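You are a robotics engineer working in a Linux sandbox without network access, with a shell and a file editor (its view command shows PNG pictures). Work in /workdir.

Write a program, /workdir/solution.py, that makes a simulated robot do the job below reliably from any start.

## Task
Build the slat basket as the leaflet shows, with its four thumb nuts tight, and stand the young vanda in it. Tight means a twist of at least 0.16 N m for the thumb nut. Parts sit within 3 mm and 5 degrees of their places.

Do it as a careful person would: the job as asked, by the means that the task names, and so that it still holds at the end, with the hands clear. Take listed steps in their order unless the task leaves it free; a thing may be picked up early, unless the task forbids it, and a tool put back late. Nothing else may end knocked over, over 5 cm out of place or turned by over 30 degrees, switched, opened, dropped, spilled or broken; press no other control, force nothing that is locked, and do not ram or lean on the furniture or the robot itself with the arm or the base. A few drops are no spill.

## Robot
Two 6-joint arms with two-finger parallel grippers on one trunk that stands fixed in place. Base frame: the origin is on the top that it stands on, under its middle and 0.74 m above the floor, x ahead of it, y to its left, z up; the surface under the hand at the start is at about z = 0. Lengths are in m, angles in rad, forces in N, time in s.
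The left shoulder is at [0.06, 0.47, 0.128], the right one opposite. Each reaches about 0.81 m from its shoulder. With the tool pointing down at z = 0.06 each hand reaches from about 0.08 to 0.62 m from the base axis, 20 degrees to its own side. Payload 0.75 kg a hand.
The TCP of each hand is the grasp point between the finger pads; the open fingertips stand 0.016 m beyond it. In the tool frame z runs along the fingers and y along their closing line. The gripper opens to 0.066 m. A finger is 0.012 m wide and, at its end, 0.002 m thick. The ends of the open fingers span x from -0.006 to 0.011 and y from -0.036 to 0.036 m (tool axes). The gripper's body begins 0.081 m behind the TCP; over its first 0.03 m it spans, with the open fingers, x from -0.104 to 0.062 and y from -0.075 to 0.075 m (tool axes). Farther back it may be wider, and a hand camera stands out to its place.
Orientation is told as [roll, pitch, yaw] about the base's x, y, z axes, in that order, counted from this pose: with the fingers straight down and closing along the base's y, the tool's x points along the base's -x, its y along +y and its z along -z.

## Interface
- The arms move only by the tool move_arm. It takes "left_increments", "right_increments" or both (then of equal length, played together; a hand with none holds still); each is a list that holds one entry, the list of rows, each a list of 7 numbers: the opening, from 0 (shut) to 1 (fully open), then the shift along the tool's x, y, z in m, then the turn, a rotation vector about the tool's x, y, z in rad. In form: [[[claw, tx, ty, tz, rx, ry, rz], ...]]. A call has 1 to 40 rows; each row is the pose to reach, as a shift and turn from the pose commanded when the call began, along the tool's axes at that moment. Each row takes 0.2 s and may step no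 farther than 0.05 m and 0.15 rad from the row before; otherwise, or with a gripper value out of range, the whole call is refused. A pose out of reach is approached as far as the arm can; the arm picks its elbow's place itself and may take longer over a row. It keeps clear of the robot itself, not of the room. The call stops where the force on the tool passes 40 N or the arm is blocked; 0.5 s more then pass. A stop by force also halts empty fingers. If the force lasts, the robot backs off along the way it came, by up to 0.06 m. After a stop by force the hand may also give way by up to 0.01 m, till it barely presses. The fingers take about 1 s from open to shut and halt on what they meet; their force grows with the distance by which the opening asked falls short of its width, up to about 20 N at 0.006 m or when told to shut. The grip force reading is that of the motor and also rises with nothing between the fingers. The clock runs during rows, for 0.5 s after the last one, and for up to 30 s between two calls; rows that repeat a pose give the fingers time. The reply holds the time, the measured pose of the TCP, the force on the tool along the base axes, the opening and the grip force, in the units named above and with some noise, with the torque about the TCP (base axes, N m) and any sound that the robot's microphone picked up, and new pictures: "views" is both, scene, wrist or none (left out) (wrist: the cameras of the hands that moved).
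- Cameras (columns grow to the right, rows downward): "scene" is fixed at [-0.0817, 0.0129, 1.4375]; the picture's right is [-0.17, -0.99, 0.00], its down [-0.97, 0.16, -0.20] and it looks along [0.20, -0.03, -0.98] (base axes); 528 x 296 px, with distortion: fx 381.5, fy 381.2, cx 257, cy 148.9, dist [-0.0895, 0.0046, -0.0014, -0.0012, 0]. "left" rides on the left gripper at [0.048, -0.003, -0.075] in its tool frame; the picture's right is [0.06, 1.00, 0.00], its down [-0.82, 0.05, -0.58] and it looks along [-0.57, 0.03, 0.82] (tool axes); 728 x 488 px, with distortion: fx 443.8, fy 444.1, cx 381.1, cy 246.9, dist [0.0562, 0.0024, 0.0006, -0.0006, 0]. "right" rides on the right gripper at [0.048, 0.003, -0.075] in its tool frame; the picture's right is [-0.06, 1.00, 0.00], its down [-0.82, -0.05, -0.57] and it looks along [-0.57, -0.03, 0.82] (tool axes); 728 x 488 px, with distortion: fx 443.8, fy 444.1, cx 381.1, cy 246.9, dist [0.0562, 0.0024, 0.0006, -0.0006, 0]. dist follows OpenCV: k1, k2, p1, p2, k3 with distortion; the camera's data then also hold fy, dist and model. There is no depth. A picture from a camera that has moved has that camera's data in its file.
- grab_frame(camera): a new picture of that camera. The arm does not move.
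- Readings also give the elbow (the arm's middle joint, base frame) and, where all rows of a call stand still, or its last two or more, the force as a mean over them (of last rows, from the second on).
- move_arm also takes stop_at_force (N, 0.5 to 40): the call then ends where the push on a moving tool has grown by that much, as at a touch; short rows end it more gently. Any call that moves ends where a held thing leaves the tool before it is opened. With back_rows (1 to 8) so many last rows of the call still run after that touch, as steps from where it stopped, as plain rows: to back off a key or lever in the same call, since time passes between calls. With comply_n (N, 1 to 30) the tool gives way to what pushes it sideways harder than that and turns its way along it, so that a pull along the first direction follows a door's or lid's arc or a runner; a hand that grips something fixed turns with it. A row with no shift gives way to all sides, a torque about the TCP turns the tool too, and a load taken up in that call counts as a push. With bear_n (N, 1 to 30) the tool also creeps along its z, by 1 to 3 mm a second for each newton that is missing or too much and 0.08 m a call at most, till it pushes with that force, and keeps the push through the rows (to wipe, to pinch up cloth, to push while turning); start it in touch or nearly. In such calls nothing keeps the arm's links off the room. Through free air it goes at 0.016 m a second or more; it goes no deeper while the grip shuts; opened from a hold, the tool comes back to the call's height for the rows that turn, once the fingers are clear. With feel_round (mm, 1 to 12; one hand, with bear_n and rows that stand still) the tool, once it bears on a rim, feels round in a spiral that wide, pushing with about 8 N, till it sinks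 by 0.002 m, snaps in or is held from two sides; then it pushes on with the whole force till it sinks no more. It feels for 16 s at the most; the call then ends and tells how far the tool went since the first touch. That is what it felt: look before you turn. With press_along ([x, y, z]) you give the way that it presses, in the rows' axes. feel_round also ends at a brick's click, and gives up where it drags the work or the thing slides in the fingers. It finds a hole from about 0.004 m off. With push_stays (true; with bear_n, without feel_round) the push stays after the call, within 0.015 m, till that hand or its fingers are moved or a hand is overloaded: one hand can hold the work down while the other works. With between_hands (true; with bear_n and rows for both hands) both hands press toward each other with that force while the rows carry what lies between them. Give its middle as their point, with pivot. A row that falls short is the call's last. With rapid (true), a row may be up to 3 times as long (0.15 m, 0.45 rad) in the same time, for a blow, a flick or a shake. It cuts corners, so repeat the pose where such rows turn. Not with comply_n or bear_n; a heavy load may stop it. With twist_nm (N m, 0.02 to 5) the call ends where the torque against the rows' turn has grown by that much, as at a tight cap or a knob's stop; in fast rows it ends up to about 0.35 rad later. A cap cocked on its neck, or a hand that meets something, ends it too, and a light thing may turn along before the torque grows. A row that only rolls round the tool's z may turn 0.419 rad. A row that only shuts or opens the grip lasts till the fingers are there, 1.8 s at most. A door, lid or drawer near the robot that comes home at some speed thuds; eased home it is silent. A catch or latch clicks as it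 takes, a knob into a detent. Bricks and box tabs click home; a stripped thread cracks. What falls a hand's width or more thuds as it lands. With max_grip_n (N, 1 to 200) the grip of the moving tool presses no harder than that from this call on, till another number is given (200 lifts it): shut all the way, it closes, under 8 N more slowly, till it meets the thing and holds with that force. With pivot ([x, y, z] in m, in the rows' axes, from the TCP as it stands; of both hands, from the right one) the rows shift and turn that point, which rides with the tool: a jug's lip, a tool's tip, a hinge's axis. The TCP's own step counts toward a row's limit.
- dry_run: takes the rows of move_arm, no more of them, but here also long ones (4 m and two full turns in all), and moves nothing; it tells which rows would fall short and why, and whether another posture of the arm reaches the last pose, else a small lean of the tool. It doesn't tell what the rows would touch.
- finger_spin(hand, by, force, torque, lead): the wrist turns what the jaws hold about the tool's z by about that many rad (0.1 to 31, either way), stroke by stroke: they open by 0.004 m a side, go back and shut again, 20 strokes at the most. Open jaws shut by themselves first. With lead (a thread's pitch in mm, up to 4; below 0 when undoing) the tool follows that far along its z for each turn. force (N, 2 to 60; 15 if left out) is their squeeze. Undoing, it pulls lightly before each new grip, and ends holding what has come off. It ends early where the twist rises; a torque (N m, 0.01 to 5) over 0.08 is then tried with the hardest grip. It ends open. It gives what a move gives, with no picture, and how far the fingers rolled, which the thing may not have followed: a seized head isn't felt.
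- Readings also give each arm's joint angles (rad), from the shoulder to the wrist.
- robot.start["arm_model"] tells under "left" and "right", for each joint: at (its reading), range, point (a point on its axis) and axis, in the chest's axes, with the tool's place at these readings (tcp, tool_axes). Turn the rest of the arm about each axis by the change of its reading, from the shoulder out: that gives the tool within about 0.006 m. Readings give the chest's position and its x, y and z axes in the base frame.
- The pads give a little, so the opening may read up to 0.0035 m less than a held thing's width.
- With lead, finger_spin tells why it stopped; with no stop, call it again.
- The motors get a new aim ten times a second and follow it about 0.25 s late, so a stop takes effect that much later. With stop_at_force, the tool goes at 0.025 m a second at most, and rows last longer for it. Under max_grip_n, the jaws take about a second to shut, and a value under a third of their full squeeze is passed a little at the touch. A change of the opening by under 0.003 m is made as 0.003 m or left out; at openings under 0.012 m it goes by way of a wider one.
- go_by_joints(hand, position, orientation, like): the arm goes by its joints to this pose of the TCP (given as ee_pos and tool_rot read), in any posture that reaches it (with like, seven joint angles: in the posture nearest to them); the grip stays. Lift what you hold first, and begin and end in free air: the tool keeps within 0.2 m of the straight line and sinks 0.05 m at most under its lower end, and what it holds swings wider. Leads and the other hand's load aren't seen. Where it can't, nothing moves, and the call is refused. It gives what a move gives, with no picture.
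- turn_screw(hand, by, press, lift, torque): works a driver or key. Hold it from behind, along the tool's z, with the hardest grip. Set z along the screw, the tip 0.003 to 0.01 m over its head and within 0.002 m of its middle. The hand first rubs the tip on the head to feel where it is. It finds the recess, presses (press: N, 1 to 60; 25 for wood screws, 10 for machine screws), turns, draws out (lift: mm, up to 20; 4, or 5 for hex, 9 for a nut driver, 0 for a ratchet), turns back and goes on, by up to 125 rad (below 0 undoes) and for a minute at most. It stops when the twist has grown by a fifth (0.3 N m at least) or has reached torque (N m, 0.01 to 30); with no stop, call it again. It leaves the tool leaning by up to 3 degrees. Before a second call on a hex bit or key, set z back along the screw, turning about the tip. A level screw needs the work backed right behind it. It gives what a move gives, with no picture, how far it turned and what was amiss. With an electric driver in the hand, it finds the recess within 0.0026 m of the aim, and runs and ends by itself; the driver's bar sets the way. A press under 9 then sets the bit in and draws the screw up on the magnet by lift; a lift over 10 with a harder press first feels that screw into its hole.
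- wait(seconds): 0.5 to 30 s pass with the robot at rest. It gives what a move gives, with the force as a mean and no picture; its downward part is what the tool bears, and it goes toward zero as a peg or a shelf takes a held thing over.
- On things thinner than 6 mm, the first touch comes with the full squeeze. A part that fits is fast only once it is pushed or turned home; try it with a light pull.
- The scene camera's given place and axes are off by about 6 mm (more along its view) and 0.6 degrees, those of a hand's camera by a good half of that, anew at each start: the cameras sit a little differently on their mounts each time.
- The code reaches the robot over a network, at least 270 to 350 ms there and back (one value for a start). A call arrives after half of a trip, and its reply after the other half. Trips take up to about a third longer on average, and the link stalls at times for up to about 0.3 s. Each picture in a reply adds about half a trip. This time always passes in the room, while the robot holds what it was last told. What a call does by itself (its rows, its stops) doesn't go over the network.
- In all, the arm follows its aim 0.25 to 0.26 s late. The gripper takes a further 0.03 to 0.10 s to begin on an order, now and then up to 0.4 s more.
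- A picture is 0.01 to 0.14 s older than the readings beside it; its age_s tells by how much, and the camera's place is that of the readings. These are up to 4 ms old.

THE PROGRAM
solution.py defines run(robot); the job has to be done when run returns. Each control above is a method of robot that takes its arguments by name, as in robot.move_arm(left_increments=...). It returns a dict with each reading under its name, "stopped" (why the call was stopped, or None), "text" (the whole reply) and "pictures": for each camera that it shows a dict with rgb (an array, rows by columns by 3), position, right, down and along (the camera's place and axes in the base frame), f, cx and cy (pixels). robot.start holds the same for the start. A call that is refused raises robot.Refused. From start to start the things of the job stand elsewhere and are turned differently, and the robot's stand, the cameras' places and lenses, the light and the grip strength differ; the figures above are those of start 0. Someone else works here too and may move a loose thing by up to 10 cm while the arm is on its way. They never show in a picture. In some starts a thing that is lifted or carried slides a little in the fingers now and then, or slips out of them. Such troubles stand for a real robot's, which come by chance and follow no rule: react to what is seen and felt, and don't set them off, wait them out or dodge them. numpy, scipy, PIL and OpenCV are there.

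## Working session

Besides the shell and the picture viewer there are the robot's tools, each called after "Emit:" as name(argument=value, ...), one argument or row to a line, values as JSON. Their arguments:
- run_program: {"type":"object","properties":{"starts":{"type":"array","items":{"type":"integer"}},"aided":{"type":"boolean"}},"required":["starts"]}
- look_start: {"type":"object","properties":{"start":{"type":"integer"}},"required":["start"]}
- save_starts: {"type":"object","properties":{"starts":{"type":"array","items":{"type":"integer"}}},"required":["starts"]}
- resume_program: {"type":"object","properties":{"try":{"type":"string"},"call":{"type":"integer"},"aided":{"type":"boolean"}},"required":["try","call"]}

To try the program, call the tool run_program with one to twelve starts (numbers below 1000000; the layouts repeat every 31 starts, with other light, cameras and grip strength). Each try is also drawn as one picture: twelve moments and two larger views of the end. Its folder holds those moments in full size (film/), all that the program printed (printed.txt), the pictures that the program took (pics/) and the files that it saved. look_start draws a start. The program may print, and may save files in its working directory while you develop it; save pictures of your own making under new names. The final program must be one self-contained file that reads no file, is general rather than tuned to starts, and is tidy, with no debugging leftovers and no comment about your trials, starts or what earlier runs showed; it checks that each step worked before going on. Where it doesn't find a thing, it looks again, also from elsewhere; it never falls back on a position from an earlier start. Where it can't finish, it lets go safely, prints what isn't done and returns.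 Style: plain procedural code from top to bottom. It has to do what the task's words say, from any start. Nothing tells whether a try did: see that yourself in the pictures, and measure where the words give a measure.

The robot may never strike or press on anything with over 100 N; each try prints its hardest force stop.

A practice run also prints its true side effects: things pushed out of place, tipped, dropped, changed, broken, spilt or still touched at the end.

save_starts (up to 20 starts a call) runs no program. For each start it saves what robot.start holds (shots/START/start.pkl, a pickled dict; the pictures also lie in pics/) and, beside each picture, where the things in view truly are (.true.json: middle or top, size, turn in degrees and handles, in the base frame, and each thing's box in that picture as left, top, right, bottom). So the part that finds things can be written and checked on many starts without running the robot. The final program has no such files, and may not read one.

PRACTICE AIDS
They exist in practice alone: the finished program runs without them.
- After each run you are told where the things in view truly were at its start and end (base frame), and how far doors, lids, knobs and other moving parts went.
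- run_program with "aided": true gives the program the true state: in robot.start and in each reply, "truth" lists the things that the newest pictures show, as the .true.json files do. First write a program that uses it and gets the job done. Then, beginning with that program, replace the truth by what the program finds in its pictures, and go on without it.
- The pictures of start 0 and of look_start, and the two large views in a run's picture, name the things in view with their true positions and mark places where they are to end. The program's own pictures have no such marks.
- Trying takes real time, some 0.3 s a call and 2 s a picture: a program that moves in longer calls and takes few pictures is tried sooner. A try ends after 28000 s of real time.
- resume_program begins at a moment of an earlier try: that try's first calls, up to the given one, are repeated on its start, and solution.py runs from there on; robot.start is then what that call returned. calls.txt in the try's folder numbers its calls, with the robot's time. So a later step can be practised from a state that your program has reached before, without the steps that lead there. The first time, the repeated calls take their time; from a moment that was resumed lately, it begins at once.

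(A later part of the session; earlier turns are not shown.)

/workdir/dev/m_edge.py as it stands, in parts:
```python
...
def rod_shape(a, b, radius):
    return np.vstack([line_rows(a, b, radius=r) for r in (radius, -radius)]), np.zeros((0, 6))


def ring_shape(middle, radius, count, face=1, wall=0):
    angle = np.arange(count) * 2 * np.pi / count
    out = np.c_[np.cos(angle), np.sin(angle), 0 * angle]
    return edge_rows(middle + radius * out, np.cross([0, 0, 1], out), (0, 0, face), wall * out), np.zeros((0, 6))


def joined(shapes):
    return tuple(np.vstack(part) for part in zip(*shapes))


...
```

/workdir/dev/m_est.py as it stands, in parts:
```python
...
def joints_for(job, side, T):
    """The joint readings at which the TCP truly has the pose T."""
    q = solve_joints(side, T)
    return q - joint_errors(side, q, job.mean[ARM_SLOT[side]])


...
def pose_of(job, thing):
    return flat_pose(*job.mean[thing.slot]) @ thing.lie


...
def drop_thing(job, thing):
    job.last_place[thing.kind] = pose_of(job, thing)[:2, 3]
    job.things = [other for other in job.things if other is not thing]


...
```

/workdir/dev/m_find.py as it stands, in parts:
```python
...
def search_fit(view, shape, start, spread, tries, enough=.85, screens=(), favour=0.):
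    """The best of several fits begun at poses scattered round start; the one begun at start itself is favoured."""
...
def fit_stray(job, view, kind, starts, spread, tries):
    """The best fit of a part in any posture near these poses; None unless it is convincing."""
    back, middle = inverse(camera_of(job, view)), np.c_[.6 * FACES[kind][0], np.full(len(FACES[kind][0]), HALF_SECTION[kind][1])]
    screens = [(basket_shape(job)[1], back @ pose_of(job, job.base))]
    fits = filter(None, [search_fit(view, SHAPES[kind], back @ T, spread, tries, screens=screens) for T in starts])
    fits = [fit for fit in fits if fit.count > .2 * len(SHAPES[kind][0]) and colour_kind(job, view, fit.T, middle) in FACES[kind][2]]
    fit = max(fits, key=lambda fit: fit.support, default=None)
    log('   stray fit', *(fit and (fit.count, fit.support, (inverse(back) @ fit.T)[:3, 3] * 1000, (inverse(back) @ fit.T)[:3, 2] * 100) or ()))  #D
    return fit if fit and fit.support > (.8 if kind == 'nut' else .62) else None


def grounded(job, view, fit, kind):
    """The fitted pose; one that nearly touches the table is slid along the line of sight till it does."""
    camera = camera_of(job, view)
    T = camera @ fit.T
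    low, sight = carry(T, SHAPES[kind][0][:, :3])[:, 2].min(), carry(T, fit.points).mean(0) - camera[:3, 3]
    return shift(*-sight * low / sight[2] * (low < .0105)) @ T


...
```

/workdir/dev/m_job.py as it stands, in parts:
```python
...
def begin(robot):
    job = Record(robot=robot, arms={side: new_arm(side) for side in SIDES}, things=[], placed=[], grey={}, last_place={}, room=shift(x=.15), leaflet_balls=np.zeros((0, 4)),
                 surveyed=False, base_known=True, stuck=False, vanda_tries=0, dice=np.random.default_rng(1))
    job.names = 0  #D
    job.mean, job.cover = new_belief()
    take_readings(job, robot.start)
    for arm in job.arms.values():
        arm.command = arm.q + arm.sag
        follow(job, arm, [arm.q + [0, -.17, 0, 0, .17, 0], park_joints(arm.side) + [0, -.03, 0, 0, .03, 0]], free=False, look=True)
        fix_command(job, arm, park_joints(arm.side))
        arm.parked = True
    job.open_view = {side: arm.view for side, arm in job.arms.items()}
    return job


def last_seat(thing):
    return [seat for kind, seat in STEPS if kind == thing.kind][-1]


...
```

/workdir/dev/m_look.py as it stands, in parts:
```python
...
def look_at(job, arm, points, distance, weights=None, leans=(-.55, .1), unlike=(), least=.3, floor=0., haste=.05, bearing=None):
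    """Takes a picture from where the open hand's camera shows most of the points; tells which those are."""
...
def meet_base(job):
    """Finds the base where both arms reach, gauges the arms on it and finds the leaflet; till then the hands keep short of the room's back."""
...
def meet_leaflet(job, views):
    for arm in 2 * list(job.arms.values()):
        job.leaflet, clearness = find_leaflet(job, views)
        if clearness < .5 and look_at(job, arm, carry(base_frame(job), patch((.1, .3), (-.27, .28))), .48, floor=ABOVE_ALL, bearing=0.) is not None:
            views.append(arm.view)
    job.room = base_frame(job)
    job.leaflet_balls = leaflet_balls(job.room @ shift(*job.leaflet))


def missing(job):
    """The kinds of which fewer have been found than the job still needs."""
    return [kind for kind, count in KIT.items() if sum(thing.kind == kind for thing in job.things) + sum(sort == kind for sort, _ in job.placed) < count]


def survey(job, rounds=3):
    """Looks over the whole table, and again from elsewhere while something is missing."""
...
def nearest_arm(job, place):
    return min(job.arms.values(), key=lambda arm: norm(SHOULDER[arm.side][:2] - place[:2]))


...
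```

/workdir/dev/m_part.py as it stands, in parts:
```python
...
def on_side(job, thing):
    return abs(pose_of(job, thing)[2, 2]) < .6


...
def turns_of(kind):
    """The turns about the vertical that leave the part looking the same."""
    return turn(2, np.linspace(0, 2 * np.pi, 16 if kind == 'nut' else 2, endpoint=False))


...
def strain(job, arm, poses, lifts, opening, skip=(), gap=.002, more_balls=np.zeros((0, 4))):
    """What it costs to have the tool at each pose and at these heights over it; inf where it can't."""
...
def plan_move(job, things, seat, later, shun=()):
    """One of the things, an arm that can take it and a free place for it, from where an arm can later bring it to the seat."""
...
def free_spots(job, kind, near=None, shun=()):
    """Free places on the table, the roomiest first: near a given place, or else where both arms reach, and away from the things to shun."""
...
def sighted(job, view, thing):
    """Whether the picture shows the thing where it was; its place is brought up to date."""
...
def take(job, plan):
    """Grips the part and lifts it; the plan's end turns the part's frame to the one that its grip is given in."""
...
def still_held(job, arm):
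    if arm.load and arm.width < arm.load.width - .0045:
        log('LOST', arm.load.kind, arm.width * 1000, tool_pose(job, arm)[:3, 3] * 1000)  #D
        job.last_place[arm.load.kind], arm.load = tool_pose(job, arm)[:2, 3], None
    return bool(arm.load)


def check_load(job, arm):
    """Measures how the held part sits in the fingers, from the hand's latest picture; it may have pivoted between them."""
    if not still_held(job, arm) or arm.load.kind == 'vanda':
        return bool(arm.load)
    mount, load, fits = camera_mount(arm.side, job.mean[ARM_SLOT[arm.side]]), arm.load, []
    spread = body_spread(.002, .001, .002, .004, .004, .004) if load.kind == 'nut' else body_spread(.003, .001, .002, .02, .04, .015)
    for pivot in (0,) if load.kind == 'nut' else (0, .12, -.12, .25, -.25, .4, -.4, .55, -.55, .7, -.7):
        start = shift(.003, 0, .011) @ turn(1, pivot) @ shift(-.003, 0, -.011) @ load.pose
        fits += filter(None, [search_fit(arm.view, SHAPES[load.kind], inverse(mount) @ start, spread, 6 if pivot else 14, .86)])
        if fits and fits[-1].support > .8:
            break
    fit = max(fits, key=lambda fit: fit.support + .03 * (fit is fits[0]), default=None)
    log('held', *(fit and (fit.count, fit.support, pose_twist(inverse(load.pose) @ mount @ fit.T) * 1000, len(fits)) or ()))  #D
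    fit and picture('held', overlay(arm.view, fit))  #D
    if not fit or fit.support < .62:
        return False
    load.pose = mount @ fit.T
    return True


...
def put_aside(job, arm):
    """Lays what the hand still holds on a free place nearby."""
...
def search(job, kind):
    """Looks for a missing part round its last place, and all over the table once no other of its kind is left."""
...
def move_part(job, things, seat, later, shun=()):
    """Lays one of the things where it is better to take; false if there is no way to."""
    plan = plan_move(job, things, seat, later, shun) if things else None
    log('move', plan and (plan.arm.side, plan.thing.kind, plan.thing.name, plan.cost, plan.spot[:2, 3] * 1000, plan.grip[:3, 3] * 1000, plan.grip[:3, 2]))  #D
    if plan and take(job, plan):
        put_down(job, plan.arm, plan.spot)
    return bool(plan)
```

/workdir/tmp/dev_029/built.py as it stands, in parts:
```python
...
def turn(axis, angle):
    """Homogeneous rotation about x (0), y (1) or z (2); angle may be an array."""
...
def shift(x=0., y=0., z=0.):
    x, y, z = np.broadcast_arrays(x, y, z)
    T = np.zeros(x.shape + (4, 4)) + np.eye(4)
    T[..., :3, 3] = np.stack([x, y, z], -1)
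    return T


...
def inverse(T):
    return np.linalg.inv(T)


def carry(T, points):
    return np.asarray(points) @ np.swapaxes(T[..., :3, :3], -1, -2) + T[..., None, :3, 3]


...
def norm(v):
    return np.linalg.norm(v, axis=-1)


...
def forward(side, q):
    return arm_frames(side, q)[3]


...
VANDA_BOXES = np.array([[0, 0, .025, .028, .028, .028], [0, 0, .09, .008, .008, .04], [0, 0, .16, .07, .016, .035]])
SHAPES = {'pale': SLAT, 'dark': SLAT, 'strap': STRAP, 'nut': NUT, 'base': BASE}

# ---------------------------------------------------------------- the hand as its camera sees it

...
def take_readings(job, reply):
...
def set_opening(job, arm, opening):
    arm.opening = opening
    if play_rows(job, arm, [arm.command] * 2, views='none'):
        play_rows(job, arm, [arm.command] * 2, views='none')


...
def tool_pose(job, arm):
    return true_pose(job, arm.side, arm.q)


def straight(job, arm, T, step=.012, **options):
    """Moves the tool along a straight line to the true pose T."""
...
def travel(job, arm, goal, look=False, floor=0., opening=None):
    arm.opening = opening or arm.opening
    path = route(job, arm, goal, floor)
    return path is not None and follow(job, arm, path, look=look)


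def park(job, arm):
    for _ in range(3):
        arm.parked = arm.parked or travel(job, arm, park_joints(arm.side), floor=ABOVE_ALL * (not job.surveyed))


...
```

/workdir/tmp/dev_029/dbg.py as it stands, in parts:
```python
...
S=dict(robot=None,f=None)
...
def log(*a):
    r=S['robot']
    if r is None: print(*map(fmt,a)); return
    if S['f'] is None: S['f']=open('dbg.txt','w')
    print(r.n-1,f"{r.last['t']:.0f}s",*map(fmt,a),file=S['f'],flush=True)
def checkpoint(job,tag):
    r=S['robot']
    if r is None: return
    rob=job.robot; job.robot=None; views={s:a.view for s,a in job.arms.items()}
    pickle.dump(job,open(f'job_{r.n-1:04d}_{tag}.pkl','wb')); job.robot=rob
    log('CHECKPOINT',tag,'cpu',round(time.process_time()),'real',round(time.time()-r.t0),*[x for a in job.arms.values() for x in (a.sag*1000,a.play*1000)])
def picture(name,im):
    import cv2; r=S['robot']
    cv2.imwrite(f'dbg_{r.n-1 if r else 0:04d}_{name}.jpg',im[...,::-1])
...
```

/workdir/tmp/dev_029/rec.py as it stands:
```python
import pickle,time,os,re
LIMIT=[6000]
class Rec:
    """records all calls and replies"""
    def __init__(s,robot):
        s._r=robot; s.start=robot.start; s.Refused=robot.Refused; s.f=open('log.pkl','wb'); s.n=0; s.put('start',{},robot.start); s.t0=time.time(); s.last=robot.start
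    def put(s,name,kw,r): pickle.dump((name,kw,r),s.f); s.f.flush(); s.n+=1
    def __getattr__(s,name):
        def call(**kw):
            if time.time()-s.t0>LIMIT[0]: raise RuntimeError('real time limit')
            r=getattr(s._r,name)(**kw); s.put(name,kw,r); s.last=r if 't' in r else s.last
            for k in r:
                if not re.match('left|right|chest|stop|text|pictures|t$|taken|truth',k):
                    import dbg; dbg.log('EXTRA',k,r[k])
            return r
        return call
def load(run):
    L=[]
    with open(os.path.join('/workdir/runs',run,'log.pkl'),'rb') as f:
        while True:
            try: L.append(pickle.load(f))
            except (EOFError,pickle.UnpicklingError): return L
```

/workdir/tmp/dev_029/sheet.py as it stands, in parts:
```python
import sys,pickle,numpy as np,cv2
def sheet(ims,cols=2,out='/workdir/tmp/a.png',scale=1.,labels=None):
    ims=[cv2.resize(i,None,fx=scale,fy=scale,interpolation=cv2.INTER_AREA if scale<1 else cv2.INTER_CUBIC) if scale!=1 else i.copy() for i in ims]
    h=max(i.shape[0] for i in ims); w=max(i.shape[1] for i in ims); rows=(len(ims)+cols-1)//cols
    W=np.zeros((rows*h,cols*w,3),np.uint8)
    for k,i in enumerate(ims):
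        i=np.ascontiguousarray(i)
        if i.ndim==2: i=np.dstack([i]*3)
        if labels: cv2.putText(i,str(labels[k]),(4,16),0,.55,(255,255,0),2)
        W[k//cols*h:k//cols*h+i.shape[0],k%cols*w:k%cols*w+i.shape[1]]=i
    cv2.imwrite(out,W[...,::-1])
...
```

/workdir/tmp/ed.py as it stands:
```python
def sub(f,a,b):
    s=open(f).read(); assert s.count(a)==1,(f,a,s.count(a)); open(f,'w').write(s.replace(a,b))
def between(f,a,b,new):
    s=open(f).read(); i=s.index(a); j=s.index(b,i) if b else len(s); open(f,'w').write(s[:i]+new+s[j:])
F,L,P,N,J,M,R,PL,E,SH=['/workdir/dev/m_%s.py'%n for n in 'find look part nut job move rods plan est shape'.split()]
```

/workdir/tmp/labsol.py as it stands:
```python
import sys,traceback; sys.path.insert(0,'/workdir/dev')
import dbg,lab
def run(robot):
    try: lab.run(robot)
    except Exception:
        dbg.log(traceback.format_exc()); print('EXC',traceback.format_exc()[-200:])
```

```bash
cd /workdir; python3 - <<'E'
import sys; sys.path.insert(0,'/workdir/tmp')
from ed import *
sub(SH,"SHAPES = {'pale': SLAT, 'dark': SLAT, 'strap': STRAP, 'nut': NUT, 'base': BASE}","""SHAPES = {'pale': SLAT, 'dark': SLAT, 'strap': STRAP, 'nut': NUT, 'base': BASE}
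STRAY_SHAPES = {**SHAPES, 'nut': joined([ring_shape((0, 0, z), .0113, 36, face, 1) for z, face in ((0, -1), (NUT_TALL, 1))]
                                        + [rod_shape((0, 0, 0), (0, 0, NUT_TALL), .0113), (np.zeros((0, 13)), NUT[1])])}""")
sub(F,"search_fit(view, SHAPES[kind], back @ T, spread, tries, screens=screens)","search_fit(view, STRAY_SHAPES[kind], back @ T, spread, tries, screens=screens)")
sub(F,"fit.count > .2 * len(SHAPES[kind][0]) and colour_kind","fit.count > .2 * len(STRAY_SHAPES[kind][0]) and colour_kind")
sub(F,"carry(T, SHAPES[kind][0][:, :3])[:, 2].min()","carry(T, STRAY_SHAPES[kind][0][:, :3])[:, 2].min()")
sub(P,"if not still_held(job, arm) or arm.load.kind == 'vanda':","if not still_held(job, arm) or arm.load.kind == 'vanda' or arm.load.rest[1, 2]:")
E
python3 - <<'E'
import json,glob
t=json.load(open(glob.glob('/workdir/shots/55/pics/*scene.true.json')[0]))
print(t[:3] if isinstance(t,list) else t)
E
cat > dev/lab.py <<'E'
from m_job import *
import dbg,exp,m_nut,m_move,m_part,m_job,rec
from rec import Rec
WORD={'pale':'slat','dark':'slat','strap':'strap','nut':'nut','vanda':'vanda'}
def truth(job,kind,place,r=.16):
    T=job.robot.last.get('truth') or []
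    T=T+(job.robot.grab_frame(camera='scene').get('truth') or [])
    T={t['name']:t for t in T if WORD[kind] in t['name'] and norm(np.array(t['centre'][:2])-place)<r}
    return [(n,np.array(t['centre'])*1000,t['yaw'],t['tilt']) for n,t in T.items()]
def topple(job,kind,roll_,z):
    things=[t for t in job.things if t.kind==kind and not on_side(job,t)]
    plan=plan_move(job,things,last_seat(things[0]),job)
    if not plan or not take(job,plan): put_aside(job,plan.arm) if plan else 0; return False
    arm=plan.arm
    spots=free_spots(job,'strap'); spots=(spots[:,None]@turns_of(kind)).reshape(-1,4,4)
    rest=shift(z=z)@(turn(0,roll_) if kind!='vanda' else turn(1,roll_))
    T=spots@rest@inverse(arm.load.pose)
    cost=strain(job,arm,T,(0,.03),.04,gap=.012)+np.linspace(0,2,len(T)); k=np.argmin(cost)
    log('TOPPLE',kind,cost[k],spots[k,:2,3]*1000)
    if not np.isfinite(cost[k]) or not travel(job,arm,joints_for(job,arm.side,T[k])): put_aside(job,arm); return False
    set_opening(job,arm,.04); arm.load=None; job.last_place[kind]=spots[k,:2,3]
    straight(job,arm,shift(z=.04)@tool_pose(job,arm)@shift(z=-.03))
    return True
def run(robot):
    rec.LIMIT[0]=2000
    robot=Rec(robot); dbg.S['robot']=robot
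    job=begin(robot)
    if not meet_base(job): log('NO BASE'); return
    survey(job); checkpoint(job,'p0')
    for kind,tries in (('strap',[(1.1,.06),(1.3,.075)]),('nut',[(1.3,.065),(1.45,.08),(1.15,.05)]),('pale',[(1.1,.055),(1.4,.075),(1.25,.065)]),('vanda',[(1.,.04)])):
        for a,z in tries:
            if not any(t.kind==kind and not on_side(job,t) for t in job.things) or not topple(job,kind,a,z): continue
            place=job.last_place[kind]
            search(job,kind)
            log('AFTER DROP',kind,'missing',missing(job),truth(job,kind,place))
            lying=lambda: [t for t in job.things if t.kind==kind and on_side(job,t)]
            if not lying() and kind not in missing(job): continue
            checkpoint(job,'lying'+kind)
            for k in range(3):
                if kind in missing(job): search(job,kind)
                if not lying(): break
                log('LYING',[pose_of(job,t)[:3,2:].T*1000 for t in lying()])
                move_part(job,lying(),last_seat(lying()[0]),job)
                for arm in job.arms.values(): put_aside(job,arm)
                t=job.things[-1]; place=pose_of(job,t)[:2,3]
                if t.kind==kind and kind!='vanda':
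                    arm=nearest_arm(job,place)
                    look_at(job,arm,carry(pose_of(job,t),BALLS[kind][:,:3]),.25); ok=sighted(job,arm.view,t); picture('after',arm.view.rgb)
                    if not ok: drop_thing(job,t)
                log('AFTER RIGHTING',kind,'missing',missing(job),place*1000,pose_of(job,t)[:2,3]*1000,truth(job,kind,place,.08))
            break
    for arm in job.arms.values(): put_aside(job,arm); park(job,arm)
E
cp tmp/labsol.py solution.py; cat tmp/smoke.py | head -30
```

```text
{'time_s': 0.0, 'things': [{'name': 'dark slat', 'centre': [0.556, -0.312, 0.007], 'size': [0.15, 0.016, 0.014], 'yaw': 2.0, 'tilt': 0, 'foot_top_z': [0.0, 0.014], 'box': [326, 178, 360, 194]}, {'name': 'dark slat', 'centre': [0.334, -0.465, 0.007], 'size': [0.15, 0.016, 0.014], 'yaw': -30.0, 'tilt': 0, 'foot_top_z': [0.0, 0.014], 'box': [296, 218, 350, 226]}, {'name': 'pale slat', 'centre': [0.424, 0.157, 0.007], 'size': [0.15, 0.016, 0.014], 'yaw': -33.0, 'tilt': 0, 'foot_top_z': [0.0, 0.014], 'box': [245, 152, 261, 157]}, {'name': 'pale slat', 'centre': [0.35, 0.29, 0.007], 'size': [0.15, 0.016, 0.014], 'yaw': -119.0, 'tilt': 0, 'foot_top_z': [0.0, 0.014], 'box': [212, 143, 218, 157]}, {'name': 'pale slat', 'centre': [0.415, -0.213, 0.007], 'size': [0.15, 0.016, 0.014], 'yaw': 8.0, 'tilt': 0, 'foot_top_z': [0.0, 0.014], 'box': [276, 177, 310, 193]}, {'name': 'pale slat', 'centre': [0.233, -0.32, 0.007], 'size': [0.15, 0.016, 0.014], 'yaw': 179.0, 'tilt': 0, 'foot_top_z': [0.0, 0.014], 'box': [257, 202, 288, 217]}, {'name': 'dark slat', 'centre': [0.492, 0.291, 0.007], 'size': [0.15, 0.016, 0.014], 'yaw': 151.0, 'tilt': 0, 'foot_top_z': [0.0, 0.014], 'box': [244, 142, 259, 145]}, {'name': 'dark slat', 'centre': [0.132, 0.227, 0.007], 'size': [0.15, 0.016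, 0.014], 'yaw': 106.0, 'tilt': 0, 'foot_top_z': [0.0, 0.014], 'box': [160, 157, 185, 169]}, {'name': 'pale slat', 'centre': [0.175, 0.006, 0.007], 'size': [0.15, 0.016, 0.014], 'yaw': 168.0, 'tilt': 0, 'foot_top_z': [0.0, 0.014], 'box': [183, 174, 225, 184]}, {'name': 'pale slat', 'centre': [0.204, -0.285, 0.007], 'size': [0.15, 0.016, 0.014], 'yaw': 179.0, 'tilt': 0, 'foot_top_z': [0.0, 0.014], 'box': [260, 199, 274, 209]}, {'name': 'pale slat', 'centre': [0.153, -0.085, 0.007], 'size': [0.15, 0.016, 0.014], 'yaw': -148.0, 'tilt': 0, 'foot_top_z': [0.0, 0.014], 'box': [194, 179, 223, 200]}, {'name': 'pale slat', 'centre': [0.255, 0.135, 0.007], 'size': [0.15, 0.016, 0.014], 'yaw': -10.0, 'tilt': 0, 'foot_top_z': [0.0, 0.014], 'box': [191, 160, 225, 168]}, {'name': 'hanger strap', 'centre': [0.273, 0.263, 0.03], 'size': [0.15, 0.016, 0.061], 'yaw': 86.0, 'tilt': 0, 'foot_top_z': [0.0, 0.061], 'box': [194, 142, 209, 161]}, {'name': 'hanger strap', 'centre': [0.275, -0.362, 0.03], 'size': [0.15, 0.016, 0.061], 'yaw': -4.0, 'tilt': 0, 'foot_top_z': [0.0, 0.061], 'box': [262, 196, 308, 222]}, {'name': 'young vanda', 'centre': [0.555, -0.411, 0.1], 'size': [0.158, 0.058, 0.199], 'yaw': -9.0, 'tilt': 0, 'foot_top_z': [0.0, 0.199], 'box': [349, 141, 385, 202]}, {'name': 'thumb nut', 'centre': [0.474, -0.141, 0.006], 'size': [0.023, 0.023, 0.012], 'yaw': -138.0, 'tilt': 0, 'foot_top_z': [0.0, 0.012], 'box': [292, 172, 298, 177]}]}
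import sys,pickle; sys.path.insert(0,'/workdir/dev')
import numpy as np, dbg, m_job, m_nut
from m_job import *
run='026_start35'
def gen(a,b):
    with open(f'/workdir/runs/{run}/log.pkl','rb') as f:
        for k in range(b):
            e=pickle.load(f)
            if k>=a: yield e
G=list(gen(303,372))
class Done(Exception): pass
class R:
    Refused=type('Refused',(Exception,),{}); n=0
    def __getattr__(s,name):
        def call(**kw):
            want=kw.get('views','none')!='none'
            while s.n<len(G) and want and not G[s.n][2].get('pictures'): s.n+=1
            if s.n>=len(G): raise Done
            if not want and G[s.n][2].get('pictures'): return G[s.n-1][2]
            s.last=G[s.n][2]; s.n+=1; return s.last
        return call
job=pickle.load(open(f'/workdir/runs/{run}/job_0302_p14.pkl','rb')); job.robot=R()
for m in list(sys.modules.values()):
    if getattr(m,'__name__','').startswith('m_'): m.picture=lambda *a:None
try: print(set_part(job,*next_step(job)))
except Done: print('done')
```

```bash
cd /workdir; sed -i "s/T={t\['name'\]:t for t in T/T={(t['name'][:6],round(t['centre'][0],2)):t for t in T/" dev/lab.py; python3 -c "
import sys; sys.path.insert(0,'dev'); import lab"; python3 -m pyflakes dev/m_look.py 2>/dev/null | grep -v "may be undefined\|unable to detect" | head
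```

```text
(no output)
```

Emit:
run_program(
  starts=[55,105,110,118,56,57],
  aided=true,
)

```text
start 55: the program ran to its end; ended at 9 s after 4 calls; force stops 0; side effects: none; picture: runs/032_start55/film.png
truly, at the start (base frame, m): dark slat middle [0.556, -0.312, 0.007], turned 2.0 degrees; dark slat middle [0.334, -0.465, 0.007], turned -30.0 degrees; pale slat middle [0.424, 0.157, 0.007], turned -33.0 degrees; pale slat middle [0.35, 0.29, 0.007], turned -119.0 degrees; pale slat middle [0.415, -0.213, 0.007], turned 8.0 degrees; pale slat middle [0.233, -0.32, 0.007], turned 179.0 degrees; dark slat middle [0.492, 0.291, 0.007], turned 151.0 degrees; dark slat middle [0.132, 0.227, 0.007], turned 106.0 degrees; pale slat middle [0.175, 0.006, 0.007], turned 168.0 degrees; pale slat middle [0.204, -0.285, 0.007], turned 179.0 degrees; pale slat middle [0.153, -0.085, 0.007], turned -148.0 degrees; pale slat middle [0.255, 0.135, 0.007], turned -10.0 degrees; hanger strap middle [0.273, 0.263, 0.03], turned 86.0 degrees; hanger strap middle [0.275, -0.362, 0.03], turned -4.0 degrees; young vanda middle [0.555, -0.411, 0.1], turned -9.0 degrees; thumb nut middle [0.474, -0.141, 0.006], turned -138.0 degrees
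truly, at the end (base frame, m): dark slat middle [0.556, -0.312, 0.007], turned 2.0 degrees; dark slat middle [0.334, -0.465, 0.007], turned -30.0 degrees; pale slat middle [0.424, 0.157, 0.007], turned -33.0 degrees; pale slat middle [0.35, 0.29, 0.007], turned -119.0 degrees; pale slat middle [0.415, -0.213, 0.007], turned 8.0 degrees; pale slat middle [0.233, -0.32, 0.007], turned 179.0 degrees; dark slat middle [0.492, 0.291, 0.007], turned 151.0 degrees; dark slat middle [0.132, 0.227, 0.007], turned 106.0 degrees; pale slat middle [0.175, 0.006, 0.007], turned 168.0 degrees; pale slat middle [0.204, -0.285, 0.007], turned 179.0 degrees; pale slat middle [0.153, -0.085, 0.007], turned -148.0 degrees; pale slat middle [0.255, 0.135, 0.007], turned -10.0 degrees; hanger strap middle [0.273, 0.263, 0.03], turned 86.0 degrees; hanger strap middle [0.275, -0.362, 0.03], turned -4.0 degrees; young vanda middle [0.555, -0.411, 0.1], turned -9.0 degrees; thumb nut middle [0.474, -0.141, 0.006], turned -138.0 degrees
EXC    ~~~~~~~~~~^^^^^
  File "/workdir/dev/m_plan.py", line 87, in room_balls
    if among(job.base, things):
             ^^^^^^^^
AttributeError: 'types.SimpleNamespace' object has no attribute 'base'

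start 105: the program ran to its end; ended at 10 s after 4 calls; force stops 0; side effects: none; picture: runs/032_start105/film.png
truly, at the start (base frame, m): dark slat middle [0.387, -0.047, 0.007], turned -6.0 degrees; dark slat middle [0.385, -0.116, 0.007], turned -4.0 degrees; pale slat middle [0.459, 0.323, 0.007], turned -84.0 degrees; pale slat middle [0.243, 0.257, 0.007], turned 7.0 degrees; pale slat middle [0.285, -0.353, 0.007], turned -31.0 degrees; pale slat middle [0.129, -0.102, 0.007], turned 2.0 degrees; dark slat middle [0.063, 0.186, 0.007], turned 78.0 degrees; dark slat middle [0.393, 0.214, 0.007], turned 0.0 degrees; pale slat middle [0.226, 0.196, 0.007], turned -10.0 degrees; pale slat middle [0.292, -0.161, 0.007], turned 3.0 degrees; pale slat middle [0.16, -0.027, 0.007], turned -6.0 degrees; pale slat middle [0.24, 0.307, 0.007], turned 1.0 degrees; hanger strap middle [0.342, 0.398, 0.03], turned 129.0 degrees; hanger strap middle [0.512, -0.323, 0.03], turned 172.0 degrees; young vanda middle [0.473, -0.229, 0.1], turned 11.0 degrees; thumb nut middle [0.227, 0.36, 0.006], turned -128.0 degrees
truly, at the end (base frame, m): dark slat middle [0.387, -0.047, 0.007], turned -6.0 degrees; dark slat middle [0.385, -0.116, 0.007], turned -4.0 degrees; pale slat middle [0.459, 0.323, 0.007], turned -84.0 degrees; pale slat middle [0.243, 0.257, 0.007], turned 7.0 degrees; pale slat middle [0.285, -0.353, 0.007], turned -31.0 degrees; pale slat middle [0.129, -0.102, 0.007], turned 2.0 degrees; dark slat middle [0.063, 0.186, 0.007], turned 78.0 degrees; dark slat middle [0.393, 0.214, 0.007], turned 0.0 degrees; pale slat middle [0.226, 0.196, 0.007], turned -10.0 degrees; pale slat middle [0.292, -0.161, 0.007], turned 3.0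 degrees; pale slat middle [0.16, -0.027, 0.007], turned -6.0 degrees; pale slat middle [0.24, 0.307, 0.007], turned 1.0 degrees; hanger strap middle [0.342, 0.398, 0.03], turned 129.0 degrees; hanger strap middle [0.512, -0.323, 0.03], turned 172.0 degrees; young vanda middle [0.473, -0.229, 0.1], turned 11.0 degrees; thumb nut middle [0.227, 0.36, 0.006], turned -128.0 degrees
EXC    ~~~~~~~~~~^^^^^
  File "/workdir/dev/m_plan.py", line 87, in room_balls
    if among(job.base, things):
             ^^^^^^^^
AttributeError: 'types.SimpleNamespace' object has no attribute 'base'

start 110: the program ran to its end; ended at 9 s after 4 calls; force stops 0; side effects: none; picture: runs/032_start110/film.png
truly, at the start (base frame, m): dark slat middle [0.117, -0.296, 0.007], turned 54.0 degrees; dark slat middle [0.514, -0.241, 0.007], turned 171.0 degrees; pale slat middle [0.41, 0.233, 0.007], turned 99.0 degrees; pale slat middle [0.162, 0.154, 0.007], turned 73.0 degrees; pale slat middle [0.427, -0.092, 0.007], turned -11.0 degrees; pale slat middle [0.23, -0.159, 0.007], turned 3.0 degrees; dark slat middle [0.495, 0.103, 0.007], turned -90.0 degrees; dark slat middle [0.604, 0.293, 0.007], turned 163.0 degrees; pale slat middle [0.289, 0.153, 0.007], turned -17.0 degrees; pale slat middle [0.442, -0.152, 0.007], turned 175.0 degrees; pale slat middle [0.259, -0.121, 0.007], turned -177.0 degrees; pale slat middle [0.262, 0.346, 0.007], turned 44.0 degrees; hanger strap middle [0.115, 0.332, 0.03], turned -117.0 degrees; hanger strap middle [0.283, -0.208, 0.03], turned -8.0 degrees; young vanda middle [0.55, -0.37, 0.1], turned -52.0 degrees; thumb nut middle [0.277, 0.232, 0.006], turned -70.0 degrees
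truly, at the end (base frame, m): dark slat middle [0.117, -0.296, 0.007], turned 54.0 degrees; dark slat middle [0.514, -0.241, 0.007], turned 171.0 degrees; pale slat middle [0.41, 0.233, 0.007], turned 99.0 degrees; pale slat middle [0.162, 0.154, 0.007], turned 73.0 degrees; pale slat middle [0.427, -0.092, 0.007], turned -11.0 degrees; pale slat middle [0.23, -0.159, 0.007], turned 3.0 degrees; dark slat middle [0.495, 0.103, 0.007], turned -90.0 degrees; dark slat middle [0.604, 0.293, 0.007], turned 163.0 degrees; pale slat middle [0.289, 0.153, 0.007], turned -17.0 degrees; pale slat middle [0.442, -0.152, 0.007], turned 175.0 degrees; pale slat middle [0.259, -0.121, 0.007], turned -177.0 degrees; pale slat middle [0.262, 0.346, 0.007], turned 44.0 degrees; hanger strap middle [0.115, 0.332, 0.03], turned -117.0 degrees; hanger strap middle [0.283, -0.208, 0.03], turned -8.0 degrees; young vanda middle [0.55, -0.37, 0.1], turned -52.0 degrees; thumb nut middle [0.277, 0.232, 0.006], turned -70.0 degrees
EXC    ~~~~~~~~~~^^^^^
  File "/workdir/dev/m_plan.py", line 87, in room_balls
    if among(job.base, things):
             ^^^^^^^^
AttributeError: 'types.SimpleNamespace' object has no attribute 'base'

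start 118: the program ran to its end; ended at 9 s after 4 calls; force stops 0; side effects: none; picture: runs/032_start118/film.png
truly, at the start (base frame, m): dark slat middle [0.447, -0.217, 0.007], turned -5.0 degrees; dark slat middle [0.492, 0.008, 0.007], turned -79.0 degrees; pale slat middle [0.441, 0.262, 0.007], turned 0.0 degrees; pale slat middle [0.274, 0.416, 0.007], turned 168.0 degrees; pale slat middle [0.433, -0.095, 0.007], turned -3.0 degrees; pale slat middle [0.1, -0.096, 0.007], turned 62.0 degrees; dark slat middle [0.429, 0.22, 0.007], turned 5.0 degrees; dark slat middle [0.434, 0.137, 0.007], turned -1.0 degrees; pale slat middle [0.443, 0.376, 0.007], turned -146.0 degrees; pale slat middle [0.314, -0.336, 0.007], turned 106.0 degrees; pale slat middle [0.446, -0.142, 0.007], turned 176.0 degrees; pale slat middle [0.283, 0.256, 0.007], turned -65.0 degrees; hanger strap middle [0.074, 0.171, 0.03], turned 16.0 degrees; hanger strap middle [0.196, -0.326, 0.03], turned 20.0 degrees; young vanda middle [0.485, -0.351, 0.1], turned -137.0 degrees; thumb nut middle [0.118, 0.29, 0.006], turned 68.0 degrees
truly, at the end (base frame, m): dark slat middle [0.447, -0.217, 0.007], turned -5.0 degrees; dark slat middle [0.492, 0.008, 0.007], turned -79.0 degrees; pale slat middle [0.441, 0.262, 0.007], turned 0.0 degrees; pale slat middle [0.274, 0.416, 0.007], turned 168.0 degrees; pale slat middle [0.433, -0.095, 0.007], turned -3.0 degrees; pale slat middle [0.1, -0.096, 0.007], turned 62.0 degrees; dark slat middle [0.429, 0.22, 0.007], turned 5.0 degrees; dark slat middle [0.434, 0.137, 0.007], turned -1.0 degrees; pale slat middle [0.443, 0.376, 0.007], turned -146.0 degrees; pale slat middle [0.314, -0.336, 0.007], turned 106.0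 degrees; pale slat middle [0.446, -0.142, 0.007], turned 176.0 degrees; pale slat middle [0.283, 0.256, 0.007], turned -65.0 degrees; hanger strap middle [0.074, 0.171, 0.03], turned 16.0 degrees; hanger strap middle [0.196, -0.326, 0.03], turned 20.0 degrees; young vanda middle [0.485, -0.351, 0.1], turned -137.0 degrees; thumb nut middle [0.118, 0.29, 0.006], turned 68.0 degrees
EXC    ~~~~~~~~~~^^^^^
  File "/workdir/dev/m_plan.py", line 87, in room_balls
    if among(job.base, things):
             ^^^^^^^^
AttributeError: 'types.SimpleNamespace' object has no attribute 'base'

start 56: the program ran to its end; ended at 9 s after 4 calls; force stops 0; side effects: none; picture: runs/032_start56/film.png
truly, at the start (base frame, m): dark slat middle [0.447, -0.217, 0.007], turned -5.0 degrees; dark slat middle [0.492, 0.008, 0.007], turned -79.0 degrees; pale slat middle [0.442, 0.262, 0.007], turned 0.0 degrees; pale slat middle [0.274, 0.416, 0.007], turned 168.0 degrees; pale slat middle [0.433, -0.095, 0.007], turned -3.0 degrees; pale slat middle [0.1, -0.096, 0.007], turned 62.0 degrees; dark slat middle [0.429, 0.22, 0.007], turned 5.0 degrees; dark slat middle [0.434, 0.137, 0.007], turned -1.0 degrees; pale slat middle [0.443, 0.376, 0.007], turned -146.0 degrees; pale slat middle [0.314, -0.336, 0.007], turned 106.0 degrees; pale slat middle [0.446, -0.142, 0.007], turned 176.0 degrees; pale slat middle [0.283, 0.256, 0.007], turned -66.0 degrees; hanger strap middle [0.074, 0.171, 0.03], turned 16.0 degrees; hanger strap middle [0.196, -0.326, 0.03], turned 20.0 degrees; young vanda middle [0.485, -0.351, 0.1], turned -137.0 degrees; thumb nut middle [0.118, 0.29, 0.006], turned 68.0 degrees
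truly, at the end (base frame, m): dark slat middle [0.447, -0.217, 0.007], turned -5.0 degrees; dark slat middle [0.492, 0.008, 0.007], turned -79.0 degrees; pale slat middle [0.442, 0.262, 0.007], turned 0.0 degrees; pale slat middle [0.274, 0.416, 0.007], turned 168.0 degrees; pale slat middle [0.433, -0.095, 0.007], turned -3.0 degrees; pale slat middle [0.1, -0.096, 0.007], turned 62.0 degrees; dark slat middle [0.429, 0.22, 0.007], turned 5.0 degrees; dark slat middle [0.434, 0.137, 0.007], turned -1.0 degrees; pale slat middle [0.443, 0.376, 0.007], turned -146.0 degrees; pale slat middle [0.314, -0.336, 0.007], turned 106.0 degrees; pale slat middle [0.446, -0.142, 0.007], turned 176.0 degrees; pale slat middle [0.283, 0.256, 0.007], turned -66.0 degrees; hanger strap middle [0.074, 0.171, 0.03], turned 16.0 degrees; hanger strap middle [0.196, -0.326, 0.03], turned 20.0 degrees; young vanda middle [0.485, -0.351, 0.1], turned -137.0 degrees; thumb nut middle [0.118, 0.29, 0.006], turned 68.0 degrees
EXC    ~~~~~~~~~~^^^^^
  File "/workdir/dev/m_plan.py", line 87, in room_balls
    if among(job.base, things):
             ^^^^^^^^
AttributeError: 'types.SimpleNamespace' object has no attribute 'base'

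start 57: the program ran to its end; ended at 10 s after 4 calls; force stops 0; side effects: none; picture: runs/032_start57/film.png
truly, at the start (base frame, m): dark slat middle [0.431, -0.296, 0.007], turned 3.0 degrees; dark slat middle [0.438, -0.25, 0.007], turned -4.0 degrees; pale slat middle [0.4, 0.281, 0.007], turned 95.0 degrees; pale slat middle [0.247, -0.104, 0.007], turned 98.0 degrees; pale slat middle [0.48, -0.087, 0.007], turned -80.0 degrees; pale slat middle [0.265, -0.42, 0.007], turned -29.0 degrees; dark slat middle [0.42, 0.106, 0.007], turned -4.0 degrees; dark slat middle [0.428, 0.058, 0.007], turned -2.0 degrees; pale slat middle [0.25, 0.041, 0.007], turned -4.0 degrees; pale slat middle [0.11, -0.252, 0.007], turned -173.0 degrees; pale slat middle [0.358, -0.19, 0.007], turned 177.0 degrees; pale slat middle [0.098, 0.022, 0.007], turned 113.0 degrees; hanger strap middle [0.278, 0.239, 0.03], turned -138.0 degrees; hanger strap middle [0.434, -0.486, 0.03], turned -169.0 degrees; young vanda middle [0.537, -0.383, 0.1], turned 6.0 degrees; thumb nut middle [0.122, -0.086, 0.006], turned 146.0 degrees
truly, at the end (base frame, m): dark slat middle [0.431, -0.296, 0.007], turned 3.0 degrees; dark slat middle [0.438, -0.25, 0.007], turned -4.0 degrees; pale slat middle [0.4, 0.281, 0.007], turned 95.0 degrees; pale slat middle [0.247, -0.104, 0.007], turned 98.0 degrees; pale slat middle [0.48, -0.087, 0.007], turned -80.0 degrees; pale slat middle [0.265, -0.42, 0.007], turned -29.0 degrees; dark slat middle [0.42, 0.106, 0.007], turned -4.0 degrees; dark slat middle [0.428, 0.058, 0.007], turned -2.0 degrees; pale slat middle [0.25, 0.041, 0.007], turned -4.0 degrees; pale slat middle [0.11, -0.252, 0.007], turned -173.0 degrees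; pale slat middle [0.358, -0.19, 0.007], turned 177.0 degrees; pale slat middle [0.098, 0.022, 0.007], turned 113.0 degrees; hanger strap middle [0.278, 0.239, 0.03], turned -138.0 degrees; hanger strap middle [0.434, -0.486, 0.03], turned -169.0 degrees; young vanda middle [0.537, -0.383, 0.1], turned 6.0 degrees; thumb nut middle [0.122, -0.086, 0.006], turned 146.0 degrees
EXC    ~~~~~~~~~~^^^^^
  File "/workdir/dev/m_plan.py", line 87, in room_balls
    if among(job.base, things):
             ^^^^^^^^
AttributeError: 'types.SimpleNamespace' object has no attribute 'base'
```

```bash
cd /workdir; python3 - <<'E'
import sys; sys.path.insert(0,'/workdir/tmp')
from ed import *
sub(J,"things=[], placed=[], grey={}, last_place={}, room=shift(x=.15), leaflet_balls=np.zeros((0, 4)),\n","things=[], placed=[], grey={}, last_place={},\n                 base=None, room=shift(x=.15), leaflet_balls=np.zeros((0, 4)),\n")
E
cat > tmp/smoke2.py <<'E'
# start-up against logged pictures: the arm "goes" where the log went
import sys,pickle; sys.path.insert(0,'/workdir/dev')
import numpy as np, dbg, m_job, m_look
from m_job import *
run='029_start52'
G=[]
with open(f'/workdir/runs/{run}/log.pkl','rb') as f:
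    for k in range(22): G.append(pickle.load(f))
class R:
    Refused=type('Refused',(Exception,),{}); n=1; start=G[0][2]
    def __getattr__(s,name):
        def call(**kw):
            s.last=G[s.n][2]; s.n+=1; return s.last
        return call
for m in list(sys.modules.values()):
    if getattr(m,'__name__','').startswith('m_'): m.picture=lambda *a:None
job=begin(R())
def travel(job,arm,q,*a):
    print('travel',arm.side,forward(arm.side,q)[:3,3]*1000)
    r=[g[2] for g in G[6:] if arm.side in g[2].get('pictures',{})]; travel.n+=1
    take_readings(job,r[travel.n%3]); return True
travel.n=0; m_look.travel=travel
print(meet_base(job),job.leaflet)
E
python3 tmp/smoke2.py
```

```text
travel left [158.2 175.1 357.2]
base look left 1004 0.90 [343.2  18.3   5.1]
travel left [289.8  12.5 290.3]
base look left 1002 0.92 [337.4  24.2 -11.6]
travel left [372.7  44.7 315.7]
base look left 1094 0.93 [333.5  16.4   0.4]
travel left [390.3 115.7 300. ]
base look left 1004 0.90 [342.7  17.8   5.1]
travel right [ 238.9 -139.6  294.9]
base look right 860 0.97 [323.2  50.4   1.1]
travel right [ 425.4 -194.8  268.8]
base look right 1096 0.91 [330.   39.2   0.7]
travel right [ 377.8 -194.5  285.4]
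base look right 1076 0.84 [351.1  62.2  29.6]
base [353.2  28.9   0.1] [-1.4  0.6 -0.9  3.8  0.6 -1.4] [ 1.8  1.3 -1.2 -5.6  0.9 -3.3]
leaflet 190.00 6.00 0.79 0.02 7
leaflet 190.00 6.00 0.79 0.02 7
leaflet 190.00 6.00 0.79 0.02 7
leaflet 190.00 6.00 0.79 0.02 7
True [0.2 0. ]
```

```bash
cd /workdir; python3 - <<'E'
import sys; sys.path.insert(0,'/workdir/tmp')
from ed import *
sub(L,"        if clearness < .5 and look_at(","        if clearness > .5:\n            break\n        if look_at(")
E
python3 tmp/smoke2.py | tail -2
```

```text
leaflet 190.00 6.00 0.79 0.02 7
True [0.2 0. ]
```

Emit:
run_program(
  starts=[55,105,110,56],
  aided=true,
)

```text
start 55: the program ran to its end; ended at 435 s after 121 calls; force stops 0; side effects: sb hanger is still touched; picture: runs/033_start55/film.png
truly, at the start (base frame, m): dark slat middle [0.556, -0.312, 0.007], turned 2.0 degrees; dark slat middle [0.334, -0.465, 0.007], turned -30.0 degrees; pale slat middle [0.424, 0.157, 0.007], turned -33.0 degrees; pale slat middle [0.35, 0.29, 0.007], turned -119.0 degrees; pale slat middle [0.415, -0.213, 0.007], turned 8.0 degrees; pale slat middle [0.233, -0.32, 0.007], turned 179.0 degrees; dark slat middle [0.492, 0.291, 0.007], turned 151.0 degrees; dark slat middle [0.132, 0.227, 0.007], turned 106.0 degrees; pale slat middle [0.175, 0.006, 0.007], turned 168.0 degrees; pale slat middle [0.204, -0.285, 0.007], turned 179.0 degrees; pale slat middle [0.153, -0.085, 0.007], turned -148.0 degrees; pale slat middle [0.255, 0.135, 0.007], turned -10.0 degrees; hanger strap middle [0.273, 0.263, 0.03], turned 86.0 degrees; hanger strap middle [0.275, -0.362, 0.03], turned -4.0 degrees; young vanda middle [0.555, -0.411, 0.1], turned -9.0 degrees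; thumb nut middle [0.474, -0.141, 0.006], turned -138.0 degrees
truly, at the end (base frame, m): dark slat middle [0.556, -0.312, 0.007], turned 2.0 degrees; dark slat middle [0.334, -0.465, 0.007], turned -30.0 degrees; pale slat middle [0.094, 0.126, 0.007], turned 129.0 degrees; pale slat middle [0.35, 0.29, 0.007], turned -119.0 degrees; pale slat middle [0.415, -0.213, 0.007], turned 8.0 degrees; pale slat middle [0.233, -0.32, 0.007], turned 179.0 degrees; dark slat middle [0.492, 0.291, 0.007], turned 151.0 degrees; dark slat middle [0.132, 0.227, 0.007], turned 106.0 degrees; pale slat middle [0.177, 0.037, 0.007], turned -167.0 degrees; pale slat middle [0.204, -0.285, 0.007], turned 179.0 degrees; pale slat middle [0.109, -0.058, 0.007], turned 34.0 degrees; pale slat middle [0.256, 0.13, 0.007], turned 180.0 degrees; hanger strap middle [0.271, 0.259, 0.03], turned 67.0 degrees; hanger strap middle [0.063, -0.039, 0.025], turned 39.0 degrees; young vanda middle [0.555, -0.411, 0.1], turned -9.0 degrees; thumb nut middle [0.474, -0.141, 0.006], turned -138.0 degrees

start 105: the program ran to its end; ended at 487 s after 142 calls; force stops 0; side effects: none; picture: runs/033_start105/film.png
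truly, at the start (base frame, m): dark slat middle [0.387, -0.047, 0.007], turned -6.0 degrees; dark slat middle [0.385, -0.116, 0.007], turned -4.0 degrees; pale slat middle [0.459, 0.323, 0.007], turned -84.0 degrees; pale slat middle [0.243, 0.257, 0.007], turned 7.0 degrees; pale slat middle [0.285, -0.353, 0.007], turned -31.0 degrees; pale slat middle [0.129, -0.102, 0.007], turned 2.0 degrees; dark slat middle [0.063, 0.186, 0.007], turned 78.0 degrees; dark slat middle [0.393, 0.214, 0.007], turned 0.0 degrees; pale slat middle [0.226, 0.196, 0.007], turned -10.0 degrees; pale slat middle [0.292, -0.161, 0.007], turned 3.0 degrees; pale slat middle [0.16, -0.027, 0.007], turned -6.0 degrees; pale slat middle [0.24, 0.307, 0.007], turned 1.0 degrees; hanger strap middle [0.342, 0.398, 0.03], turned 129.0 degrees; hanger strap middle [0.512, -0.323, 0.03], turned 172.0 degrees; young vanda middle [0.473, -0.229, 0.1], turned 11.0 degrees; thumb nut middle [0.227, 0.36, 0.006], turned -128.0 degrees
truly, at the end (base frame, m): dark slat middle [0.387, -0.047, 0.007], turned -6.0 degrees; dark slat middle [0.385, -0.116, 0.007], turned -4.0 degrees; pale slat middle [0.459, 0.323, 0.007], turned -84.0 degrees; pale slat middle [0.243, 0.257, 0.007], turned 7.0 degrees; pale slat middle [0.179, -0.136, 0.007], turned 25.0 degrees; pale slat middle [0.185, -0.076, 0.007], turned -165.0 degrees; dark slat middle [0.063, 0.186, 0.007], turned 78.0 degrees; dark slat middle [0.393, 0.214, 0.007], turned 0.0 degrees; pale slat middle [0.226, 0.196, 0.007], turned -10.0 degrees; pale slat middle [0.202, -0.159, 0.007], turned -159.0 degrees; pale slat middle [0.16, -0.005, 0.007], turned 4.0 degrees; pale slat middle [0.24, 0.307, 0.007], turned 1.0 degrees; hanger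 strap middle [0.15, 0.121, 0.03], turned 154.0 degrees; hanger strap middle [0.057, -0.224, 0.03], turned -91.0 degrees; young vanda middle [0.473, -0.229, 0.1], turned 11.0 degrees; thumb nut middle [0.196, -0.027, 0.011], turned -168.0 degrees

start 110: the program ran to its end; ended at 615 s after 166 calls; force stops 0; side effects: none; picture: runs/033_start110/film.png
truly, at the start (base frame, m): dark slat middle [0.117, -0.296, 0.007], turned 54.0 degrees; dark slat middle [0.514, -0.241, 0.007], turned 171.0 degrees; pale slat middle [0.41, 0.233, 0.007], turned 99.0 degrees; pale slat middle [0.162, 0.154, 0.007], turned 73.0 degrees; pale slat middle [0.427, -0.092, 0.007], turned -11.0 degrees; pale slat middle [0.23, -0.159, 0.007], turned 3.0 degrees; dark slat middle [0.495, 0.103, 0.007], turned -90.0 degrees; dark slat middle [0.604, 0.293, 0.007], turned 163.0 degrees; pale slat middle [0.289, 0.153, 0.007], turned -17.0 degrees; pale slat middle [0.442, -0.152, 0.007], turned 175.0 degrees; pale slat middle [0.259, -0.121, 0.007], turned -177.0 degrees; pale slat middle [0.262, 0.346, 0.007], turned 44.0 degrees; hanger strap middle [0.115, 0.332, 0.03], turned -117.0 degrees; hanger strap middle [0.283, -0.208, 0.03], turned -8.0 degrees; young vanda middle [0.55, -0.37, 0.1], turned -52.0 degrees; thumb nut middle [0.277, 0.232, 0.006], turned -70.0 degrees
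truly, at the end (base frame, m): dark slat middle [0.117, -0.296, 0.007], turned 54.0 degrees; dark slat middle [0.514, -0.241, 0.007], turned 171.0 degrees; pale slat middle [0.41, 0.233, 0.007], turned 99.0 degrees; pale slat middle [0.167, 0.171, 0.007], turned 74.0 degrees; pale slat middle [0.11, -0.058, 0.007], turned -138.0 degrees; pale slat middle [0.231, -0.162, 0.007], turned 6.0 degrees; dark slat middle [0.495, 0.103, 0.007], turned -90.0 degrees; dark slat middle [0.604, 0.293, 0.007], turned 163.0 degrees; pale slat middle [0.243, 0.098, 0.007], turned 114.0 degrees; pale slat middle [0.116, -0.113, 0.007], turned -141.0 degrees; pale slat middle [0.26, -0.124, 0.007], turned -174.0 degrees; pale slat middle [0.262, 0.346, 0.007], turned 44.0 degrees; hanger strap middle [0.059, 0.222, 0.03], turned -158.0 degrees; hanger strap middle [0.218, 0.005, 0.03], turned -73.0 degrees; young vanda middle [0.211, 0.07, 0.028], turned -90.0 degrees; thumb nut middle [0.277, 0.232, 0.006], turned -70.0 degrees

start 56: the program ran to its end; ended at 635 s after 166 calls; force stops 0; side effects: none; picture: runs/033_start56/film.png
truly, at the start (base frame, m): dark slat middle [0.447, -0.217, 0.007], turned -5.0 degrees; dark slat middle [0.492, 0.008, 0.007], turned -79.0 degrees; pale slat middle [0.442, 0.262, 0.007], turned 0.0 degrees; pale slat middle [0.274, 0.416, 0.007], turned 168.0 degrees; pale slat middle [0.433, -0.095, 0.007], turned -3.0 degrees; pale slat middle [0.1, -0.096, 0.007], turned 62.0 degrees; dark slat middle [0.429, 0.22, 0.007], turned 5.0 degrees; dark slat middle [0.434, 0.137, 0.007], turned -1.0 degrees; pale slat middle [0.443, 0.376, 0.007], turned -146.0 degrees; pale slat middle [0.314, -0.336, 0.007],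 turned 106.0 degrees; pale slat middle [0.446, -0.142, 0.007], turned 176.0 degrees; pale slat middle [0.283, 0.256, 0.007], turned -66.0 degrees; hanger strap middle [0.074, 0.171, 0.03], turned 16.0 degrees; hanger strap middle [0.196, -0.326, 0.03], turned 20.0 degrees; young vanda middle [0.485, -0.351, 0.1], turned -137.0 degrees; thumb nut middle [0.118, 0.29, 0.006], turned 68.0 degrees
truly, at the end (base frame, m): dark slat middle [0.447, -0.217, 0.007], turned -5.0 degrees; dark slat middle [0.492, 0.008, 0.007], turned -79.0 degrees; pale slat middle [0.442, 0.262, 0.007], turned 0.0 degrees; pale slat middle [0.274, 0.416, 0.007], turned 168.0 degrees; pale slat middle [0.433, -0.095, 0.007], turned -3.0 degrees; pale slat middle [0.074, -0.093, 0.007], turned 62.0 degrees; dark slat middle [0.429, 0.22, 0.007], turned 5.0 degrees; dark slat middle [0.434, 0.137, 0.007], turned -1.0 degrees; pale slat middle [0.443, 0.376, 0.007], turned -146.0 degrees; pale slat middle [0.197, -0.079, 0.007], turned -110.0 degrees; pale slat middle [0.446, -0.142, 0.007], turned 176.0 degrees; pale slat middle [0.084, 0.146, 0.007], turned -113.0 degrees; hanger strap middle [0.203, 0.053, 0.03], turned -25.0 degrees; hanger strap middle [0.083, -0.012, 0.03], turned -109.0 degrees; young vanda middle [0.102, -0.185, 0.1], turned -33.0 degrees; thumb nut middle [0.118, 0.29, 0.006], turned 68.0 degrees
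```

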